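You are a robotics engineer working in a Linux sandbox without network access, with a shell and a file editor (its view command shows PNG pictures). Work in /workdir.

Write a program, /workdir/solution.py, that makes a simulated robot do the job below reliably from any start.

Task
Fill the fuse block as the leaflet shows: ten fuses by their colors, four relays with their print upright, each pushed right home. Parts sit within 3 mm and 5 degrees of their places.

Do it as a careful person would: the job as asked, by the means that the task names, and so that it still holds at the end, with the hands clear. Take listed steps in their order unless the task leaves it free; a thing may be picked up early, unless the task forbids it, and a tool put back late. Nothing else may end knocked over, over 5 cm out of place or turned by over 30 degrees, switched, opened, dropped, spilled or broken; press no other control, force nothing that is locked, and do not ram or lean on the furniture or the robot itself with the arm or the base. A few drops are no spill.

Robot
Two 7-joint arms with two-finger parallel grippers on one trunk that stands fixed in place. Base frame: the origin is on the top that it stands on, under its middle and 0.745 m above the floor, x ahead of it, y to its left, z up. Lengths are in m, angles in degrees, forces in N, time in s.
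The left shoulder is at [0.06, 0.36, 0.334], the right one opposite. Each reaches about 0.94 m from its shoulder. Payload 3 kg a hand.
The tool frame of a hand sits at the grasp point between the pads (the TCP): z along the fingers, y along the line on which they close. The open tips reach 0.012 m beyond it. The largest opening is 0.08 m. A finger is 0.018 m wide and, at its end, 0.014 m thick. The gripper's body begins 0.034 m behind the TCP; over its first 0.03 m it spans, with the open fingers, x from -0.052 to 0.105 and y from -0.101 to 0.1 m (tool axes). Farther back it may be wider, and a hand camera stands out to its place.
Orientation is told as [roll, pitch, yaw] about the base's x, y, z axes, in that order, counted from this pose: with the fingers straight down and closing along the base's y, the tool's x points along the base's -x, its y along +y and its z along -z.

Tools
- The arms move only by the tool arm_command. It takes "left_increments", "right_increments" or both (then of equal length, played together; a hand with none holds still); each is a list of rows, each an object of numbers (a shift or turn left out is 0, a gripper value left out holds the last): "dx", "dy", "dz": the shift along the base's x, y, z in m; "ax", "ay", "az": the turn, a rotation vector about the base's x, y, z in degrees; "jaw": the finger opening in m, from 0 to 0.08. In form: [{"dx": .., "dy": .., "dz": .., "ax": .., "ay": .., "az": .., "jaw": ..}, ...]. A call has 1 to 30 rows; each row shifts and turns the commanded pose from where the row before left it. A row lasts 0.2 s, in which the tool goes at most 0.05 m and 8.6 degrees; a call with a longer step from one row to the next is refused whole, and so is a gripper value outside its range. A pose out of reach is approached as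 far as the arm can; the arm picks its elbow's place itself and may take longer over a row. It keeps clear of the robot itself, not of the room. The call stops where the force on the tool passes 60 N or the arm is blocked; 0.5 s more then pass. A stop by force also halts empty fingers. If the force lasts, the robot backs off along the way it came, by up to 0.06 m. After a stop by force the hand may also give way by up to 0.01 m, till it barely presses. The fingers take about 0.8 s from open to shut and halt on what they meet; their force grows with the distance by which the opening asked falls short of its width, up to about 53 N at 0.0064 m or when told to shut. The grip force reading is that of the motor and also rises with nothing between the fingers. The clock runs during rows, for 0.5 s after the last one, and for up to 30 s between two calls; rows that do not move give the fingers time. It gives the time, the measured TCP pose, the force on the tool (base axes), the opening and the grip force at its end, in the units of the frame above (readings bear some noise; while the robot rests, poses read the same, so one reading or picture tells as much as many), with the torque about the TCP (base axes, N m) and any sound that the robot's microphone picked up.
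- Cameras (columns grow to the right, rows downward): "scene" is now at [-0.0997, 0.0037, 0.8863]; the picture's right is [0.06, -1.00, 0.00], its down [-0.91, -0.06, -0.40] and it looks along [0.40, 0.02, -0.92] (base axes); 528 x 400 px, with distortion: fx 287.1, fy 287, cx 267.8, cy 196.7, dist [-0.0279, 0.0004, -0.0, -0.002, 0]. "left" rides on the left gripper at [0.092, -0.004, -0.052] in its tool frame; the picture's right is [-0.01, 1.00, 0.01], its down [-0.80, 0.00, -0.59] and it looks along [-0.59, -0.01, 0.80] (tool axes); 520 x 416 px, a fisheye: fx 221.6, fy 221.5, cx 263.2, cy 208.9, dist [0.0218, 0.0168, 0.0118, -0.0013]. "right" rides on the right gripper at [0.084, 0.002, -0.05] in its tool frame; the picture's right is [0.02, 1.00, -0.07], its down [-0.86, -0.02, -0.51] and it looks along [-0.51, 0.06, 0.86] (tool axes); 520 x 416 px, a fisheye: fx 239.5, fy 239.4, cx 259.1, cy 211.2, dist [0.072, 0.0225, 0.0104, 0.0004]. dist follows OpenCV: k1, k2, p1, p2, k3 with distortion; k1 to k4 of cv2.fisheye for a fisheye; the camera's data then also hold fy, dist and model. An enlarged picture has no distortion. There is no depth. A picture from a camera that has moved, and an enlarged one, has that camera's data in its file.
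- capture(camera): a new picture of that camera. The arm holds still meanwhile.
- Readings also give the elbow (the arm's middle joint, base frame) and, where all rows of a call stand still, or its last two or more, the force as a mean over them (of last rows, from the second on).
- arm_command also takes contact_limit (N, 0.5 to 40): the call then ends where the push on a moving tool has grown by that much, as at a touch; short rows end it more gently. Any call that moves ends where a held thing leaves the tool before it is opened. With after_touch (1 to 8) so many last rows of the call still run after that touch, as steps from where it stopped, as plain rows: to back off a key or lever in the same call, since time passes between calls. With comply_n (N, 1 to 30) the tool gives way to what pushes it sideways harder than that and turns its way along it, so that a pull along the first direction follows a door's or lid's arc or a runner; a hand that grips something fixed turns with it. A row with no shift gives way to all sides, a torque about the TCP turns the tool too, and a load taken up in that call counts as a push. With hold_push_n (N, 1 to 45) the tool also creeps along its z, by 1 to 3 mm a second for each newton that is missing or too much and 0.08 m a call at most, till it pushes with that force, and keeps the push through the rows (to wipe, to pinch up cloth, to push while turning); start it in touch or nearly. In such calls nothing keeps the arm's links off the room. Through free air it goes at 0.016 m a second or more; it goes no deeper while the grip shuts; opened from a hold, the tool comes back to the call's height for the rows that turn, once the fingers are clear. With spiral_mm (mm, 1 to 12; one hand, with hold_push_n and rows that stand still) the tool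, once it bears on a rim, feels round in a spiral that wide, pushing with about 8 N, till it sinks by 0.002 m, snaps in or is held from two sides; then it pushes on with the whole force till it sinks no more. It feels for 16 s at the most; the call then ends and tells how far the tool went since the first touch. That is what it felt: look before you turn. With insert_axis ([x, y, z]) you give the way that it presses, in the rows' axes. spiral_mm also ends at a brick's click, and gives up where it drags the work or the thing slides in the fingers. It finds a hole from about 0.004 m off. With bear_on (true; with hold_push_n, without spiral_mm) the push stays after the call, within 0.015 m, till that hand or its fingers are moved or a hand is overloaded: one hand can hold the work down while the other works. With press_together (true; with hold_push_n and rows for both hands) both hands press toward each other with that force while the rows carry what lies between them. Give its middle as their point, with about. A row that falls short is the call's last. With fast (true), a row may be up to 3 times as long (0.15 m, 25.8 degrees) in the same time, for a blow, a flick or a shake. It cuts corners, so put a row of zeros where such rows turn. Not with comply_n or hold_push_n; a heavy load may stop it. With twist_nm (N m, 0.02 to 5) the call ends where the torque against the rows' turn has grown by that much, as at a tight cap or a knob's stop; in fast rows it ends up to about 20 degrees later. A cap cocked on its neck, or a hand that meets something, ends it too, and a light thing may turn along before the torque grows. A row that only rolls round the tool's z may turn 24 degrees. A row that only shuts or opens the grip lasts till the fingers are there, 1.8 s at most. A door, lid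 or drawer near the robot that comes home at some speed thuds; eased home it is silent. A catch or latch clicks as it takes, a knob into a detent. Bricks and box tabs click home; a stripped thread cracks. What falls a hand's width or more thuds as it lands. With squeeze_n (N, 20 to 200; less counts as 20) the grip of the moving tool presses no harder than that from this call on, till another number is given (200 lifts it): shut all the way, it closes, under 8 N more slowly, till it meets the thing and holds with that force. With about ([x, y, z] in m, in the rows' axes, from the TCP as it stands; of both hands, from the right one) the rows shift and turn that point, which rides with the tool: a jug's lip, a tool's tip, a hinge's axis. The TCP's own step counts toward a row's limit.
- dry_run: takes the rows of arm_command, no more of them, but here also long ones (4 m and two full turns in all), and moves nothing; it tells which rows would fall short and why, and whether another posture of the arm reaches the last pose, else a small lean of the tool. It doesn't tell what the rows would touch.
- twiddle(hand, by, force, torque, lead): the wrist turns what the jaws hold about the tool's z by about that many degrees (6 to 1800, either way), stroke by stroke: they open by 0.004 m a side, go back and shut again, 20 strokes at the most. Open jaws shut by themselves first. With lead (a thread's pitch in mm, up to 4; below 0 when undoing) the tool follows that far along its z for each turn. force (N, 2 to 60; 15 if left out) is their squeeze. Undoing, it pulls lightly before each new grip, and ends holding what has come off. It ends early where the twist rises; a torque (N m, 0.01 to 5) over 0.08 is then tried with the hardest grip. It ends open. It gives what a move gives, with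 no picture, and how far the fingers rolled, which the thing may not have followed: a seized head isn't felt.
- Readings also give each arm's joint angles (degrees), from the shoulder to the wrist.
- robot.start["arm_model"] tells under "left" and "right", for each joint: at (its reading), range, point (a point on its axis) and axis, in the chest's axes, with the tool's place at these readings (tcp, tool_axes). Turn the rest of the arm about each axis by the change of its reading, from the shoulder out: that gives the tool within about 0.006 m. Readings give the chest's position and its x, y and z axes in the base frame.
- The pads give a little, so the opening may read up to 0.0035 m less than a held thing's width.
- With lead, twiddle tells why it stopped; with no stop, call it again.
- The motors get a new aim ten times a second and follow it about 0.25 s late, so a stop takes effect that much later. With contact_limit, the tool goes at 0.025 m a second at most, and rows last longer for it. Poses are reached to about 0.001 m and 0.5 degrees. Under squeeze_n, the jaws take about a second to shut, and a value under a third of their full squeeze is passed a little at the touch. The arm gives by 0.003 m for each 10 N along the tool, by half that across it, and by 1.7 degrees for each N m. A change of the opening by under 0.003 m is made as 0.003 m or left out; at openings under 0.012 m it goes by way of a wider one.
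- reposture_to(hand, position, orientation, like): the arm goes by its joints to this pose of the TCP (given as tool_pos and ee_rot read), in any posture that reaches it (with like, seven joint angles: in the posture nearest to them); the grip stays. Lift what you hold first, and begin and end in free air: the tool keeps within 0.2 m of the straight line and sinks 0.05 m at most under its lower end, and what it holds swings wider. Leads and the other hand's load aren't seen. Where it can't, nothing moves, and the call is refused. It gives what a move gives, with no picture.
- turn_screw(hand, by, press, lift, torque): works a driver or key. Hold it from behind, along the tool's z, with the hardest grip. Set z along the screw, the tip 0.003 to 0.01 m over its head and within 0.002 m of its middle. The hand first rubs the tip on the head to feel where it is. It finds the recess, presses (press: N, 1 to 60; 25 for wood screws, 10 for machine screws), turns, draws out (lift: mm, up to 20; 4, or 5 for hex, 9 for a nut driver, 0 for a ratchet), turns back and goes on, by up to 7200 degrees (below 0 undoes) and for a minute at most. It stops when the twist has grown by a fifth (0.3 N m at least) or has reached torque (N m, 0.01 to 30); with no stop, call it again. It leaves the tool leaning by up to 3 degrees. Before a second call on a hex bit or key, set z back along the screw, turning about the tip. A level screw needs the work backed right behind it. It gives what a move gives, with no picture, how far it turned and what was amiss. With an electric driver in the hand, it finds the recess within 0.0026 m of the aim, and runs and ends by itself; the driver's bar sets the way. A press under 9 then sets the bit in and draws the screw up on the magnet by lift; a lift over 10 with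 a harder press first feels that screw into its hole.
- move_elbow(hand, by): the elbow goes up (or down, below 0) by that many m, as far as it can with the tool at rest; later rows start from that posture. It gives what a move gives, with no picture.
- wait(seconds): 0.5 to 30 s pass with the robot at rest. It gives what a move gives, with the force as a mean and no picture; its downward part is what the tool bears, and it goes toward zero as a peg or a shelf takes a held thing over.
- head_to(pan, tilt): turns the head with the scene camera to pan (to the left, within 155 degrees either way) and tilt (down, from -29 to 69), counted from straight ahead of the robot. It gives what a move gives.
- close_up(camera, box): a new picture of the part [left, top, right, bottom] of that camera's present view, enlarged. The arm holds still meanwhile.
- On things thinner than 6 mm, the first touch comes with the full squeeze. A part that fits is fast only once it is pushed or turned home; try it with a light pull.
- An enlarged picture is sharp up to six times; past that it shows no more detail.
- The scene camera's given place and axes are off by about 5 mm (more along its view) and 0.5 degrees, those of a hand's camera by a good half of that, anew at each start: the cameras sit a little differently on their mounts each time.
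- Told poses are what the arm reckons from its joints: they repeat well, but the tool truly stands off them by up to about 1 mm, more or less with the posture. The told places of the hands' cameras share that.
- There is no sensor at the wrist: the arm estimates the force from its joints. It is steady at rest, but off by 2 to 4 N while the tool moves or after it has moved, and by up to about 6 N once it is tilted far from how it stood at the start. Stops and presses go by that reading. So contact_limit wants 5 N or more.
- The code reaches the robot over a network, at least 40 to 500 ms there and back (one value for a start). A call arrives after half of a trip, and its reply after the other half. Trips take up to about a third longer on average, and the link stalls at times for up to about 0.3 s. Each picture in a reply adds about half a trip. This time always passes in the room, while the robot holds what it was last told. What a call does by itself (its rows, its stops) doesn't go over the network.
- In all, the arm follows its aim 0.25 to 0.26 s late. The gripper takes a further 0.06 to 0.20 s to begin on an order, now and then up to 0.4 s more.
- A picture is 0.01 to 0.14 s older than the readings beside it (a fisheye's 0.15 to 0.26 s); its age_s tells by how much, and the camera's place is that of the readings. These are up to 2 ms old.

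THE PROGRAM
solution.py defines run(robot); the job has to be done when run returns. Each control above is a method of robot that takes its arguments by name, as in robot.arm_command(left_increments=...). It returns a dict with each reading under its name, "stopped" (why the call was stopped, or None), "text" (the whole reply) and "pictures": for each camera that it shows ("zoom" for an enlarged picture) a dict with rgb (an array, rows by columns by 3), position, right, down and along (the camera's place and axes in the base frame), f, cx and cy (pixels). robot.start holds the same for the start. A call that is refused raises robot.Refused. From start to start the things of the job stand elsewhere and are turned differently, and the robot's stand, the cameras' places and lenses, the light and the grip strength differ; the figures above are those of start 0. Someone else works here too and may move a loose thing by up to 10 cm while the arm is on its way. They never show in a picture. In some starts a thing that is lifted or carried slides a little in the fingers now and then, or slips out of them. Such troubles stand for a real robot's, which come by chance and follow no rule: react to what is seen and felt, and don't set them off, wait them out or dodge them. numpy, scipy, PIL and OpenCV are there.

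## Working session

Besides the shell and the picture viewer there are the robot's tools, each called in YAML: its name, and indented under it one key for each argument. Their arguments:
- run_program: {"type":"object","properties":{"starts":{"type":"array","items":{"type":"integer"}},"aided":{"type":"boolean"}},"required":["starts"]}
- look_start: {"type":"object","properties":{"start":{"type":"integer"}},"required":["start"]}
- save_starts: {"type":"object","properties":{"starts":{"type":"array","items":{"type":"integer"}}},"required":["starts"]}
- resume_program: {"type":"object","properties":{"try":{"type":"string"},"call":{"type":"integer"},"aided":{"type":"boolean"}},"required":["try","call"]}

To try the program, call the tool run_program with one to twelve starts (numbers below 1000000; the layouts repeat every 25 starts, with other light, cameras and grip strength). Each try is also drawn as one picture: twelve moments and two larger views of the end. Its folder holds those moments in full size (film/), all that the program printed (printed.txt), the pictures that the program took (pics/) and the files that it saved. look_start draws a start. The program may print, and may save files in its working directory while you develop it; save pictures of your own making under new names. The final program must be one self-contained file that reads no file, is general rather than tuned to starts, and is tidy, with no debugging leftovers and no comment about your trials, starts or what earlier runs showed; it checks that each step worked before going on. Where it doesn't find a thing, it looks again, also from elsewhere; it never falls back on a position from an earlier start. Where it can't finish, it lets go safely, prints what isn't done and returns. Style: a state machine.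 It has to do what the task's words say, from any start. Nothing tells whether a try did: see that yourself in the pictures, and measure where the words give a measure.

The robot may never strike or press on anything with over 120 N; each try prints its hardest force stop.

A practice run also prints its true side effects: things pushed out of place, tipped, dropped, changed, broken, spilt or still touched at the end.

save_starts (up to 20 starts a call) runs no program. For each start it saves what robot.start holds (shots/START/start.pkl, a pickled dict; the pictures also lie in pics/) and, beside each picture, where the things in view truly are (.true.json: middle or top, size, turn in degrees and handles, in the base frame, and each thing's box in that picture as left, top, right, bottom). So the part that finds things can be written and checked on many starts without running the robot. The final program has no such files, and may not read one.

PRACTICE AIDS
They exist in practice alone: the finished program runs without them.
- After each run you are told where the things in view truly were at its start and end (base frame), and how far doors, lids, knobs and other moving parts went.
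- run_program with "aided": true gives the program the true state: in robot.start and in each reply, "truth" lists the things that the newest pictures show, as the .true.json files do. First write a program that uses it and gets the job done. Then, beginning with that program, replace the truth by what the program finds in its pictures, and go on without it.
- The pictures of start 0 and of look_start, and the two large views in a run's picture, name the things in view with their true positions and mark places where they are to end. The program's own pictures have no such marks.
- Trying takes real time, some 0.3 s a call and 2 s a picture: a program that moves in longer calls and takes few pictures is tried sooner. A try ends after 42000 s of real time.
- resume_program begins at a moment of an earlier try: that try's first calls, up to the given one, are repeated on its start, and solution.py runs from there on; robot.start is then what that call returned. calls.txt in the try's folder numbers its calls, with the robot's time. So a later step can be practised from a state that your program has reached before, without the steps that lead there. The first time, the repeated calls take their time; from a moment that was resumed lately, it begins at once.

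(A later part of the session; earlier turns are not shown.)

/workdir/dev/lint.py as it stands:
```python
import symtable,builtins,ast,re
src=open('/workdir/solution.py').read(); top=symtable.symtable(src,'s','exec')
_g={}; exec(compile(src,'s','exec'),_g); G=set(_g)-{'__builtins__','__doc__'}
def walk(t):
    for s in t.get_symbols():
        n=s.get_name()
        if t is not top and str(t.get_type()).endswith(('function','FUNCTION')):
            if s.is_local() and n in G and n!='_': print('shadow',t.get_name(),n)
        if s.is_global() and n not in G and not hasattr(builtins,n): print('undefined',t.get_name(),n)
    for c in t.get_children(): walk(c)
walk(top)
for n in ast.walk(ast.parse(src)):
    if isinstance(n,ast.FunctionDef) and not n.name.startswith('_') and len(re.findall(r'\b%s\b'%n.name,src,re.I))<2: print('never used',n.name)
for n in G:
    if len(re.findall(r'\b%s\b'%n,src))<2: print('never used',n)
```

```bash
cd /workdir; ls dev dev/src; wc -l dev/src/*; cat dev/build.sh; cat dev/ed.py
```

```text
dev:
ba.py
base.py
build.sh
cache_012_start0.pkl
cache_012_start1.pkl
cache_012_start10.pkl
cache_012_start11.pkl
cache_012_start2.pkl
cache_012_start3.pkl
cache_012_start5.pkl
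cache_012_start6.pkl
cache_012_start7.pkl
cache_012_start8.pkl
cache_012_start9.pkl
cache_013_start12.pkl
cache_013_start13.pkl
cache_013_start14.pkl
cache_013_start15.pkl
cache_013_start16.pkl
cache_013_start17.pkl
cache_013_start18.pkl
cache_013_start19.pkl
cache_013_start20.pkl
cache_013_start21.pkl
cache_013_start22.pkl
cache_013_start29.pkl
calls.py
cases0.pkl
chk.py
col.pkl
devlog.py
e1.py
e2.py
e3.py
e4.py
e5.py
e6.py
e7.py
ed.py
endchk.py
ends.py
exp_handover.py
fake.py
final_036.py
g.py
ins.py
ins2.py
ins3.py
ins4.py
lib.py
lint.py
m0.png
m1.png
m2.png
mont.py
moves.pkl
o1
o2
post.pkl
pp.py
pv.py
recal.py
recal2.py
refus.py
res0.pkl
res1.pkl
s0.txt
s1.txt
sim.py
slips.py
snaps.py
solution_019.py
src
src_014
src_030
src_033
src_036
t.png
t0.png
t1.png
t1.py
t10.py
t11.py
t12.py
t13.py
t14.py
t15.py
t16.py
t17.py
t18.py
t19.py
t2.png
t2.py
t20.py
t21.py
t22.py
t23.py
t24.py
t25.py
t26.py
t27.py
t28.py
t29.py
t3.py
t30.py
t31.py
t32.py
t33.py
t34.py
t35.py
t36.py
t37.py
t38.py
t39.py
t4.py
t40.py
t41.py
t42.py
t43.py
t5.py
t6.py
t7.py
t8.py
t9.py
tconf.py
tile.py
tilt.py
top.py
tops.pkl
tpins.py
tprint.py
tr.py
trace.py
track.py
tside.py
v.py
w1.py
w2.py
w3.py
w4.py
w5.py
x_depth.py
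x_fault.py
x_probe.py
x_push.py
x_roll.py
x_snap.py
x_snap2.py
x_stick.py
x_stuck.py
x_survey.py
x_tilt.py

dev/src:
a_geom.py
b_arm.py
c_cam.py
d_rig.py
e_block.py
f_parts.py
g_scene.py
h_plan.py
i_eyes.py
j_job.py
    81 dev/src/a_geom.py
   172 dev/src/b_arm.py
    60 dev/src/c_cam.py
   287 dev/src/d_rig.py
   201 dev/src/e_block.py
   217 dev/src/f_parts.py
   146 dev/src/g_scene.py
   438 dev/src/h_plan.py
   166 dev/src/i_eyes.py
   443 dev/src/j_job.py
  2211 total
#!/bin/sh
# dev build (with logging) or "final"
cd /workdir/dev
if [ "$1" = final ]; then cat src/*.py | grep -v '# DEV$' > ../solution.py; else cat src/*.py devlog.py $1 > ../solution.py; fi
python -m py_compile ../solution.py
python lint.py
def sub(f, a, b, n=1):
    p='/workdir/dev/src/'+f+'.py'; s=open(p).read()
    assert s.count(a)==n, (f, a[:60], s.count(a))
    open(p,'w').write(s.replace(a,b))
def block(f, a, b, new):
    p='/workdir/dev/src/'+f+'.py'; s=open(p).read()
    assert s.count(a)==1, (f,a,s.count(a))
    i=s.index(a); j=s.index(b,i+len(a)) if b else len(s)
    open(p,'w').write(s[:i]+new+s[j:])
```

```bash
cd /workdir/dev/src; cat a_geom.py b_arm.py c_cam.py
```

```text
"""Fill the fuse block as its leaflet shows.

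The hand cameras find the leaflet and the block, are calibrated on the block's slots, read the colours and the order
of the steps from the leaflet, and find the loose parts. Each part is then taken (drawn out of a tight place or laid
down anew first, if need be), passed to the other hand if it lay on its side, felt into its seat and pushed home.
The state machine is the class Job at the end of the file.
"""
import itertools
from contextlib import contextmanager, suppress
from dataclasses import dataclass, replace
from enum import Enum, auto

import cv2
import numpy as np
from scipy import ndimage
from scipy.optimize import least_squares, linear_sum_assignment
from scipy.spatial.transform import Rotation

MM = 0.001
HANDS = ("left", "right")
OTHER = {"left": "right", "right": "left"}
SIDE = {"left": 1.0, "right": -1.0}
EX, EY, UP = np.eye(3)
FINGERS_DOWN = np.diag([-1.0, 1.0, -1.0])


# ---------------------------------------------------------------- geometry

def unit(v):
    v = np.asarray(v, float)
    return v / np.maximum(np.linalg.norm(v, axis=-1, keepdims=True), 1e-12)


def turn(axis, degrees):
    return Rotation.from_rotvec(np.asarray(axis, float) * degrees, degrees=True).as_matrix()


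def rotvec(R):
    return Rotation.from_matrix(R).as_rotvec(degrees=True)


def heading(v):
    return float(np.degrees(np.arctan2(v[1], v[0])))


def grid(*axes):
    return np.stack(np.meshgrid(*axes, indexing="ij"), -1).reshape(-1, len(axes)).astype(float)


class Pose:
    """A place p and axes R (as columns). a @ b chains poses, a(points) carries points."""

    def __init__(self, p=(0, 0, 0), R=None):
        self.p = np.array(p, float)
        self.R = np.eye(3) if R is None else np.array(R, float)

    def __matmul__(self, other):
        return Pose(self(other.p), self.R @ other.R)

    def __call__(self, points):
        return np.asarray(points, float) @ self.R.T + self.p

    def inverse(self):
        return Pose(-self.p @ self.R, self.R.T)

    def shifted(self, by):
        return Pose(self.p + by, self.R)

    def backed(self, by):
        return self.shifted(-by * self.R[:, 2])

    def toward(self, other, share):
        return Pose(self.p + share * (other.p - self.p), turn(rotvec(other.R @ self.R.T), share) @ self.R)

    def gap(self, other):
        """Distance in metres and angle in degrees to another pose."""
        return np.linalg.norm(other.p - self.p), np.linalg.norm(rotvec(other.R @ self.R.T))


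def hand_axes(yaw, pitch=0.0, roll=0.0):
    return Rotation.from_euler("xyz", [roll, pitch, yaw], degrees=True).as_matrix() @ FINGERS_DOWN


# ---------------------------------------------------------------- model of an arm

class Chain:
    """Kinematics of one arm, and balls that cover its links."""

    def __init__(self, model, chest):
        self.at = np.array(model["at"], float)
        self.low, self.high = np.array(model["range"], float).T
        self.point = chest(model["point"])
        self.axis = unit(model["axis"]) @ chest.R.T
        axes = Rotation.from_matrix(np.array(model["tool_axes"]).T).as_matrix()
        self.tool = chest @ Pose(model["tcp"], axes)
        self.skew = np.cross(np.eye(3)[None], self.axis[:, None])
        self.link, self.centre, self.radius = (np.array(column) for column in zip(*self._balls()))

    def _balls(self):
        P, A = self.point, self.axis
        upper = unit(P[2] - P[1])
        fore = A[4] * np.sign(A[4] @ (P[4] - P[3]))
        for z in np.arange(0.03, P[0][2] - 0.03, 0.04):
            yield 0, [P[0][0], P[0][1], z], 0.075 if z < 0.05 else 0.064
        for s in (-0.065, 0.0, 0.065):
            yield 2, P[1] + s * A[1], 0.066
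        for s in (0.07, 0.13, 0.19, 0.25):
            yield 3, P[1] + s * upper, 0.066
        for s in (-0.055, 0.0, 0.055):
            yield 4, P[3] + s * A[3], 0.062
        for s in (0.32, 0.27, 0.22):
            yield 5, P[4] - s * fore, 0.062
        for s, out in ((0.16, 0.05), (0.11, 0.07), (0.055, 0.075), (0.0, 0.075)):
            yield 5, P[4] - s * fore + out * A[5], 0.05
        yield 6, P[4], 0.056
        for z in (-0.24, -0.2, -0.16, -0.125):
            yield 7, self.tool([0, 0, z]), 0.048
        for y, z in itertools.product(np.linspace(-0.08, 0.08, 7), (-0.054, -0.085, -0.115)):
            yield 7, self.tool([0, y, z]), 0.026
        for x, z, r in ((0.094, -0.067, 0.022), (0.06, -0.08, 0.015), (-0.036, -0.062, 0.024)):
            yield 7, self.tool([x, 0, z]), r
        for y, z in itertools.product((-0.032, 0.0, 0.032), (-0.022, 0.0)):
            yield 7, self.tool([0, y, z]), 0.014

    def _links(self, q):
        """Each link's turn and shift away from the model's posture, for postures q (n, 7)."""
        angle = np.radians(q - self.at)[..., None, None]
        local = np.eye(3) + np.sin(angle) * self.skew + (1 - np.cos(angle)) * (self.skew @ self.skew)
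        R = np.empty((len(q), 8, 3, 3))
        t = np.zeros((len(q), 8, 3))
        R[:, 0] = np.eye(3)
        for j in range(7):
            R[:, j + 1] = R[:, j] @ local[:, j]
            t[:, j + 1] = t[:, j] + (R[:, j] - R[:, j + 1]) @ self.point[j]
        return R, t

    def tools(self, q):
        R, t = self._links(np.atleast_2d(q))
        return R[:, 7] @ self.tool.p + t[:, 7], R[:, 7] @ self.tool.R

    def balls(self, q):
        R, t = self._links(np.atleast_2d(q))
        return np.einsum("nbij,bj->nbi", R[:, self.link], self.centre) + t[:, self.link]

    def solve(self, p, R, q, straight=False):
        """Move postures q till the tool is at places p with axes R. Returns them and which got there.

        On the way the joints are eased off their limits, unless it is to be like the robot's own straight moves."""
        steps, stride, easing = (20, 5, 0.0) if straight else (45, 20, 0.2)
        q = np.array(q, float)
        low, high = self.low + JOINT_MARGIN[0], self.high - JOINT_MARGIN[1]
        for step in range(steps + 1):
            turns, shifts = self._links(q)
            tip = turns[:, 7] @ self.tool.p + shifts[:, 7]
            twist = Rotation.from_matrix(R @ (turns[:, 7] @ self.tool.R).transpose(0, 2, 1)).as_rotvec()
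            miss = np.hstack([p - tip, 0.25 * twist])
            there = np.linalg.norm(miss, axis=1) < 0.5 * MM
            if step == steps or (straight and there.all()):
                return q, there
            axis = np.einsum("njab,jb->nja", turns[:, :7], self.axis)
            point = np.einsum("njab,jb->nja", turns[:, :7], self.point) + shifts[:, :7]
            J = np.concatenate([np.cross(axis, tip[:, None] - point), 0.25 * axis], -1)
            ease = np.clip(low + 20 - q, 0, None) - np.clip(q - high + 20, 0, None)
            ease = np.radians(ease) * easing * (step < steps - 6)
            free = J * np.clip(np.minimum(q - low, high - q) / (2 if straight else 8), 0.02, 1)[..., None]
            rest = miss - np.einsum("nja,nj->na", J, ease)
            pull = np.linalg.solve(J.transpose(0, 2, 1) @ free + 2e-5 * np.eye(6), rest[..., None])
            dq = np.degrees((free @ pull)[..., 0] + ease)
            q = np.clip(q + dq * np.minimum(1, stride / (abs(dq).max(1, keepdims=True) + 1e-9)), low, high)

    def seeds(self, p):
        """Postures with the elbow and the wrist turned various ways, roughly facing p."""
        sense = np.sign(self.axis[0][2])
        facing = self.at[0] + sense * (heading(p - self.point[0]) - heading(self.axis[1]) + 90)
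        usual = [[facing + swing, lean, -swing, 130, 0, 50, roll]
                 for swing, lean in ((0, 0), (55, -25), (-55, -25), (55, 25), (-55, 25), (110, -25), (-110, -25))
                 for roll in (-150, -45, 60)]
        # Only with the forearm rolled over can the hand point straight down close to the arm's own foot.
        rolled = [[facing, 10, 0, 150, over, -20, roll] for over in (-145, 145) for roll in (-130, 40)]
        return np.array(usual + rolled)

    def own_gap(self, balls):
        """Least distance between links of this arm that can meet. The robot keeps its wrist farther from its shoulder."""
        link = self.link
        gaps = [ball_gap(balls[:, a], self.radius[a], balls[:, b], self.radius[b]) - more
                for a, b, more in ((link == 0, link >= 5, 0), (link == 2, link == 6, 0.04), (link <= 3, link == 7, 0))]
        return np.min(gaps, 0)


JOINT_MARGIN = np.array([[6, 6, 6, 34, 6, 2.5, 8], [6, 6, 6, 2.5, 6, 8, 8]], float)


def ball_gap(a, ra, b, rb):
    square = (a ** 2).sum(-1)[..., None] + (b ** 2).sum(-1)[..., None, :] - 2 * a @ np.swapaxes(b, -1, -2)
    return (np.sqrt(np.maximum(square, 0)) - ra[:, None] - rb).min((-1, -2))


@dataclass
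class Box:
    pose: Pose
    half: np.ndarray

    def distance(self, points):
        out = abs(self.pose.inverse()(points)) - self.half
        return np.linalg.norm(np.maximum(out, 0), axis=-1) + np.minimum(out.max(-1), 0)

    def hides(self, points, eye):
        """Whether the box lies between each point and the eye."""
        start = self.pose.inverse()(points)
        ray = self.pose.inverse()(eye) - start + 1e-12
        ends = np.array([(-self.half - start) / ray, (self.half - start) / ray])
        return np.maximum(ends.min(0).max(-1), 0) < np.minimum(ends.max(0).min(-1), 1)

    def corners(self):
        return self.pose(grid(*[(-1, 1)] * 3) * self.half)


def box_gaps(poses, pieces, boxes):
    """For a body made of boxes (pieces), at each of some poses: at least this far it is from the other boxes."""
    R = np.array([pose.R for pose in poses])
    middles = np.array([pose([piece.pose.p for piece in pieces]) for pose in poses])
    halves = np.array([piece.half for piece in pieces])
    gaps = np.full(len(poses), 0.05)
    for box in boxes:
        near = np.flatnonzero((box.distance(middles) - np.linalg.norm(halves, axis=1)).min(1) < gaps)
        own = R[near].transpose(0, 2, 1)
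        crossed = unit(np.cross(own[:, :, None], box.pose.R.T) + 1e-9).reshape(-1, 9, 3)
        axes = np.hstack([own, np.broadcast_to(box.pose.R.T, own.shape), crossed])
        apart = abs(axes @ (middles[near] - box.pose.p).transpose(0, 2, 1))
        apart -= abs(axes @ R[near]) @ halves.T + abs(axes @ box.pose.R) @ box.half[:, None]
        gaps[near] = np.minimum(gaps[near], apart.max(1).min(1))
    return gaps


def drum(x, y, radius, top):
    half = np.array([radius, radius * np.tan(np.radians(15)), top / 2 + 0.01])
    return [Box(Pose([x, y, top - half[2]], turn(UP, yaw)), half) for yaw in range(0, 180, 30)]


# The camera mast with its bar; then also its foot, and the room kept round the arms' feet, with their plates.
MAST = [Box(Pose([-0.06, 0, 0.55], turn(EY, -8)), np.array([0.045, 0.038, 0.45])),
        Box(Pose([-0.02, 0, 0.05]), np.array([0.086, 0.023, 0.06]))]
TRUNK = [*MAST, *drum(0, 0, 0.052, 0.075),
         *(box for y in (0.36, -0.36) for box in drum(0.06, y, 0.1, 0.09) + drum(0.06, y, 0.086, 0.2)),
         *(Box(Pose([0.03, y, -0.02]), np.array([0.125, 0.092, 0.02])) for y in (0.36, -0.36))]


class Trouble(Exception):
    """A step did not work out."""


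class NoWay(Trouble):
    """A move can't be made, and wasn't."""


# ---------------------------------------------------------------- pictures

class Picture:
    """A hand camera's picture. Its place follows the present calibration of that camera."""

    def __init__(self, data, mount):
        self.rgb = data.get("rgb")
        self.f = np.array([data["f"], data.get("fy", data["f"])], float)
        self.c = np.array([data["cx"], data["cy"]], float)
        self.k = np.array(data["dist"], float) if data.get("model") == "fisheye" else None
        axes = np.stack([data["right"], data["down"], data["along"]], 1)
        self.told = Pose(data["position"], Rotation.from_matrix(axes).as_matrix())
        self.mount = mount

    @property
    def pose(self):
        return self.told @ self.mount.error

    def pixels(self, points, pose=None):
        pose = pose or self.pose
        q = (np.asarray(points, float) - pose.p) @ pose.R
        if self.k is None:
            return self.f * q[..., :2] / np.maximum(q[..., 2:], 1e-4) + self.c
        r = np.maximum(np.hypot(q[..., 0], q[..., 1]), 1e-9)
        angle = np.arctan2(r, q[..., 2])
        bent = angle * np.polyval(np.r_[self.k[::-1], 1], np.minimum(angle, 1.4) ** 2)
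        return self.f * q[..., :2] * (bent / r)[..., None] + self.c

    def shows(self, points, border=2):
        uv = self.pixels(points)
        return ((uv >= border) & (uv <= np.array(self.rgb.shape[1::-1]) - 1 - border)).all(-1)

    def sample(self, points):
        return sample(self.rgb, self.pixels(points))


def sample(image, uv):
    """Image values at pixel places uv (..., 2), as floats."""
    shape = uv.shape[:-1]
    places = np.clip(uv, -1e4, 1e4).reshape(-1, shape[-1], 2).astype(np.float32)
    values = cv2.remap(np.asarray(image, np.float32), places, None, cv2.INTER_LINEAR, borderMode=cv2.BORDER_REPLICATE)
    return values.reshape(shape + image.shape[2:])


class Mount:
    """How a camera sits on its hand: as told, and the error that calibration has found."""

    def __init__(self, data, tool):
        self.error, self.white = Pose(), np.ones(3)
        self.lens = Picture(data, self)
        self.told = tool.inverse() @ self.lens.told

    def tool_for(self, eye, target, yaw):
        """The tool's pose that puts the camera at eye, looking at target."""
        along = unit(np.subtract(target, eye))
        right = turn(UP, yaw) @ EY
        right = unit(right - along * (along @ right))
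        return Pose(eye, np.stack([right, np.cross(along, right), along], 1)) @ self.told.inverse()
```

```bash
cd /workdir/dev/src; cat d_rig.py
```

```text
# ---------------------------------------------------------------- the robot

PARKED = {hand: Pose([0.3, 0.62 * SIDE[hand], 0.36], hand_axes(0)) for hand in HANDS}


def rows_between(start, target, step, jaw=None):
    distance, angle = start.gap(target)
    count = int(np.clip(np.ceil(max(distance / step, angle / 7)), 1, 30))
    change = np.r_[target.p - start.p, rotvec(target.R @ start.R.T)] / count
    row = dict(zip(("dx", "dy", "dz", "ax", "ay", "az"), change.tolist()))
    if jaw is not None:
        row["jaw"] = float(jaw)
    return [row] * count


def winding_way(start, goal, clear, aims):
    """Grow a tree of clear ways from either end toward each of the aims. Where the trees meet, return the way, shortened."""
    trees = [[[start]], [[goal]]]
    for aim in aims:
        for tree, other in (trees, trees[::-1]):
            way = min(tree, key=lambda way: np.linalg.norm(way[-1] - aim))
            steps = (way[-1] + share * (aim - way[-1]) for share in (1, 0.5, 0.25, 0.1))
            if (via := next((step for step in steps if clear([way[-1], step])), None)) is None:
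                continue
            tree.append(way + [via])
            rest = min(other, key=lambda way: np.linalg.norm(way[-1] - via))
            if clear([via, rest[-1]]):
                way, kept = (tree[-1] + rest[::-1])[::1 if tree is trees[0] else -1], [0]
                while kept[-1] < len(way) - 1:
                    kept.append(max(i for i in range(kept[-1] + 1, len(way)) if i == kept[-1] + 1 or clear([way[kept[-1]], way[i]])))
                return [way[i] for i in kept]
    return None


class Rig:
    """Moves the arms clear of each other and of the known obstacles, and takes pictures."""

    def __init__(self, robot):
        self.robot = robot
        self.now = start = robot.start
        chest = Pose(start["chest position"], np.array(start["chest axes"]).T)
        self.chain = {h: Chain(start["arm_model"][h], chest) for h in HANDS}
        self.mount = {h: Mount(start["pictures"][h], self.pose(h)) for h in HANDS}
        self.aim = {h: self.pose(h) for h in HANDS}
        self.obstacles = list(TRUNK)
        self.floor = 0.1
        self.snaps = 0
        self.dead_ends = {h: [] for h in HANDS}
        self.trail = {h: [] for h in HANDS}
        self.random = np.random.default_rng(0)
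        self.parked = {h: self.postures(h, [[PARKED[h]]])[0][1] for h in HANDS}

    def call(self, name, **arguments):
        try:
            reply = getattr(self.robot, name)(**arguments)
        except self.robot.Refused as refusal:
            raise NoWay(f"{name} was refused: {refusal}") from refusal
        if "left_tool_pos" in reply:
            self.now = reply
        for line in reply["text"].splitlines():
            self.snaps += line.startswith("heard") and ("snap" in line or "click" in line)
            if "leant on" in line:
                print("Warning:", line)
        return reply

    def pose(self, hand):
        roll, pitch, yaw = self.now[hand + "_ee_rot"]
        return Pose(self.now[hand + "_tool_pos"], hand_axes(yaw, pitch, roll))

    def joints(self, hand):
        return np.array(self.now[hand + "_joint angles"], float)

    def opening(self, hand):
        return self.now[hand + "_opening"]

    def capture(self, hand):
        return Picture(self.call("capture", camera=hand)["pictures"][hand], self.mount[hand])

    def zoom(self, hand, points):
        """An enlarged picture that holds these points."""
        mount = self.mount[hand]
        size = np.array(mount.lens.rgb.shape[1::-1])
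        uv = mount.lens.pixels(points, self.pose(hand) @ mount.told @ mount.error)
        low = np.clip(uv.min(0), 0, size - 24)
        high = np.clip(uv.max(0), low + 24, size)
        reply = self.call("close_up", camera=hand, box=[int(v) for v in (*low, *high)])
        return Picture(reply["pictures"]["zoom"], mount)

    def slide(self, hand, target, step=0.03, jaw=None, **options):
        """Move the tool in a straight line, by step a row."""
        reply = self.call("arm_command", **{hand + "_increments": rows_between(self.aim[hand], target, step, jaw)}, **options)
        distance, angle = self.pose(hand).gap(target)
        arrived = not reply["stopped"] and "hold_push_n" not in options and distance < 4 * MM and angle < 2
        self.aim[hand] = target if arrived else self.pose(hand)
        return arrived

    def move(self, hand, target, step=0.03, jaw=None):
        """Slide the tool, and see that it arrives."""
        for _ in range(2):
            if self.slide(hand, target, step, jaw):
                return
            if self.now["stopped"]:
                raise Trouble(self.now["stopped"])
        raise NoWay(f"the {hand} hand falls short")

    def jaw(self, hand, width, squeeze=200):
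        self.call("arm_command", **{hand + "_increments": [{"jaw": float(width)}, {}]}, squeeze_n=squeeze)

    def nudge(self, hand, step):
        """Shift the aim by a small step, whether or not the tool can follow, and let the arm settle."""
        reply = self.call("arm_command", **{hand + "_increments": rows_between(Pose(), Pose(step), 1) + [{}, {}]})
        self.aim[hand] = self.pose(hand) if reply["stopped"] else self.aim[hand].shifted(step)

    def push(self, hand, force):
        """Press down till a part snaps home or the push has reached force, and ease off.

        The arm flexes sideways under the push, which would jam the part, so each step gives way to that load."""
        rest, load, snaps = np.array(self.now[hand + "_ft_force"]) * [1, 1, 0], np.zeros(3), self.snaps
        for _ in range(round(0.45 * force)):
            self.nudge(hand, np.r_[0.2 * load[:2], -2] * MM)
            load = self.now[hand + "_ft_force"] - rest
            if self.now["stopped"] or self.snaps > snaps or load[2] > force:
                break
        self.slide(hand, self.pose(hand), 5 * MM)

    def has_play(self, hand):
        """Whether the tool follows a small move to either side, as it can't while it holds a part whose pins are in."""
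        across, places = self.pose(hand).R[:, 1], []
        for step in (3, -6, 3):
            self.nudge(hand, step * MM * across)
            places.append(self.pose(hand).p @ across)
        log('PLAY %.1f' % ((places[0] - places[1]) / MM))  # DEV
        return places[0] - places[1] > 3.5 * MM

    def clearance(self, hand, q, floor, other=None, travelling=True):
        """For postures q: the least distance to the obstacles, the other arm and, for the hand, the height floor.

        When it isn't travelling, the gripper may be near things: the planner checks that with a finer model."""
        chain, mate = self.chain[hand], self.chain[OTHER[hand]]
        balls = chain.balls(q)
        moving = chain.link >= 3
        coarse = moving & (travelling | (chain.radius > 0.04))
        mate_balls = mate.balls(self.joints(OTHER[hand]) if other is None else other)
        mate_radius = mate.radius + 0.06 * (mate.link == 2) + (0.06 if travelling else 0.025) * (mate.link == 0)
        lowest = np.where(chain.link == 7, floor, max(floor, self.floor - 0.04)) + chain.radius
        gaps = [chain.own_gap(balls) - (0.03 if travelling else 0.015),
                ball_gap(balls[:, moving], chain.radius[moving], mate_balls, mate_radius),
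                (balls[:, moving, 2] - lowest[moving]).min(1)]
        gaps += [(box.distance(balls[:, coarse]) - chain.radius[coarse]).min(1) for box in self.obstacles]
        return np.min(gaps, 0)

    def postures(self, hand, routes, other=None, floor=-1.0):
        """For each route (a few poses in a row) the cost and the best posture at its first pose; cost inf if none."""
        chain = self.chain[hand]
        seeds = np.array([np.vstack([self.joints(hand), chain.seeds(route[-1].p)]) for route in routes])
        owner = np.repeat(np.arange(len(routes)), seeds.shape[1])
        q = seeds.reshape(-1, 7)
        cost = np.zeros(len(q))
        for leg in range(-1, -len(routes[0]) - 1, -1):
            before = q
            q, good = chain.solve(np.array([r[leg].p for r in routes])[owner],
                                  np.array([r[leg].R for r in routes])[owner], q, straight=leg < -1)
            travelling = leg == -len(routes[0])
            if travelling:
                good &= (q[:, 3] < 160) | (q[:, 2] > -60)
            swing = abs(q - before).max(1) * (leg < -1)
            good &= swing < 75
            q, owner, cost, swing = q[good], owner[good], cost[good], swing[good]
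            if not len(q):
                break
            gap = self.clearance(hand, q, floor, other, travelling)
            room = np.minimum(q - chain.low - JOINT_MARGIN[0], chain.high - JOINT_MARGIN[1] - q)
            strain = (np.clip(1 - room / 20, 0, 1) ** 2).sum(1) + 2 * np.clip(1 - gap / 0.04, 0, 1) ** 2
            strain += (np.maximum(swing - 20, 0) / 40) ** 2
            cost = np.maximum(cost, np.where(gap > 0.008, strain, np.inf))
        cost = cost + (q[:, 2] / 110) ** 2 + (q[:, 4] / 170) ** 2 + abs(q - self.joints(hand)).max(1, initial=0) / 400
        cost = cost + sum(5.0 * (abs(q - posture).max(1) < 20) for posture in self.dead_ends[hand])
        best = [(np.inf, None)] * len(routes)
        for index in np.argsort(-cost):
            if np.isfinite(cost[index]):
                best[owner[index]] = (float(cost[index]), q[index])
        return best

    def path(self, hand, goal):
        """Postures from the present one to goal, with clear straight lines between them."""
        chain, start = self.chain[hand], self.joints(hand)
        low, high = chain.low + JOINT_MARGIN[0], chain.high - JOINT_MARGIN[1]
        ends = np.minimum(self.clearance(hand, np.array([start, goal]), self.floor - 0.015), 0.015) - 0.003

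        def clear(way):
            q = np.vstack([np.linspace(a, b, int(abs(b - a).max() / 2.5) + 2) for a, b in zip(way, way[1:])])
            need = np.minimum(ends[0] + abs(q - start).max(1) / 4000, ends[1] + abs(q - goal).max(1) / 4000)
            return (self.clearance(hand, q, self.floor - 0.015) > np.minimum(need, 0.012)).all()

        if clear([start, goal]):
            return [start, goal]
        for spread, shares in itertools.product((8, 16, 30, 50), ([0.5], [0.2, 0.8])):
            middle = start + np.array(shares)[:, None] * (goal - start)
            vias = np.clip(middle + self.random.normal(0, spread, (150, len(shares), 7)), low, high)
            gap = self.clearance(hand, vias.reshape(-1, 7), self.floor).reshape(150, -1).min(1)
            stray = np.linalg.norm(chain.tools(vias.reshape(-1, 7))[0].reshape(150, -1, 3) - chain.tools(middle)[0], axis=-1).max(1)
            for index in np.argsort(0.15 * stray - np.minimum(gap, 0.06))[:25]:
                if gap[index] > 0.012 and stray[index] < 0.35 and clear([start, *vias[index], goal]):
                    return [start, *vias[index], goal]
        aims = self.random.uniform(np.minimum(start, goal) - 45, np.maximum(start, goal) + 45, (500, 7))
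        if way := winding_way(start, goal, clear, [*self.trail[hand][::-1], *np.clip(aims, low, high)]):
            return way
        raise NoWay(f"the {hand} arm has no clear way")

    def leg(self, hand, a, b, end=None):
        """Go from posture a to b, in halves unless the way is short and nearly straight. end is the tool's exact pose at b."""
        tips, axes = self.chain[hand].tools(np.linspace(a, b, 11))
        end = end or Pose(tips[-1], axes[-1])
        bulge = np.linalg.norm(tips - np.linspace(tips[0], tips[-1], 11), axis=1).max()
        swing = abs(b - a).max()
        if swing < 120 and bulge < 0.12 and tips[:, 2].min() > min(tips[0, 2], tips[-1, 2]) - 0.03:
            with suppress(NoWay):
                return self.reposture(hand, end, b)
            if swing < 15:
                self.move(hand, end)
                if abs(self.joints(hand) - b).max() > 15:
                    raise NoWay(f"the {hand} arm strays from its way")
                return
        self.leg(hand, a, (a + b) / 2)
        self.leg(hand, (a + b) / 2, b, end)

    def reposture(self, hand, pose, posture):
        angles, before = Rotation.from_matrix(pose.R @ FINGERS_DOWN).as_euler("xyz", degrees=True), self.joints(hand)
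        reply = self.call("reposture_to", hand=hand, position=pose.p.tolist(), orientation=angles.tolist(),
                          like=posture.tolist())
        self.trail[hand] = self.trail[hand][-30:] + [before]
        distance, angle = self.pose(hand).gap(pose)
        if reply["stopped"] or distance > 6 * MM or angle > 3:
            self.aim[hand] = self.pose(hand)
            self.dead_ends[hand].append(posture)
            raise Trouble(f"the {hand} arm stopped on its way: {reply['stopped']}")
        self.aim[hand] = pose

    def travel(self, hand, target, posture=None):
        """Go to a pose through free air, by the joints."""
        if posture is None:
            posture = self.postures(hand, [[target]])[0][1]
        if posture is None:
            raise NoWay(f"the {hand} arm can't reach its place")
        way = self.path(hand, posture)
        for a, b in zip(way, way[1:]):
            self.leg(hand, a, b, target if b is posture else None)

    def approach(self, hand, route, posture):
        """Travel to the start of a route, in a posture from which the robot itself expects to get along it and back."""
        poses = route + route[-2::-1]
        there_and_back = [row for a, b in zip(poses, poses[1:]) for row in rows_between(a, b, 0.05)]
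        for _ in range(3):
            self.travel(hand, route[0], posture)
            if "fall short" not in self.call("dry_run", **{hand + "_increments": there_and_back})["text"]:
                return
            self.dead_ends[hand].append(posture)
            posture = self.postures(hand, [route])[0][1]
            if posture is None:
                break
        raise NoWay(f"the {hand} arm would fall short")

    def park(self, hand):
        if self.pose(hand).gap(PARKED[hand])[0] > 0.01:
            self.travel(hand, PARKED[hand], self.parked[hand])

    def view(self, hand, eye, target, yaw):
        """Bring a hand's camera to eye, or as near as the arm allows, and point it at target."""
        home = unit((self.chain[hand].point[0] - eye) * [1, 1, 0])
        options = grid((0, 1, 2, 3, 4, -1, -2), (0, 1, 2), (0, 1, -1))
        poses = [self.mount[hand].tool_for(eye + 0.06 * (back * home + rise * UP), target, yaw + 25 * twist)
                 for back, rise, twist in options]
        detour = abs(options).sum(1)
        order, choices = np.argsort(detour, kind="stable"), []
        for batch, enough in zip(np.split(order, [1, 6, 18]), (1.5, 2.5, 3.5, np.inf)):
            found = self.postures(hand, [[poses[i]] for i in batch], floor=self.floor - 0.03)
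            choices += [(cost + detour[i], i, posture) for i, (cost, posture) in zip(batch, found)]
            choices.sort(key=lambda choice: choice[0])
            while choices and choices[0][0] < enough:
                _, index, posture = choices.pop(0)
                try:
                    return self.travel(hand, poses[index], posture)
                except NoWay:
                    pass
        raise NoWay(f"the {hand} camera can't get a view")
```

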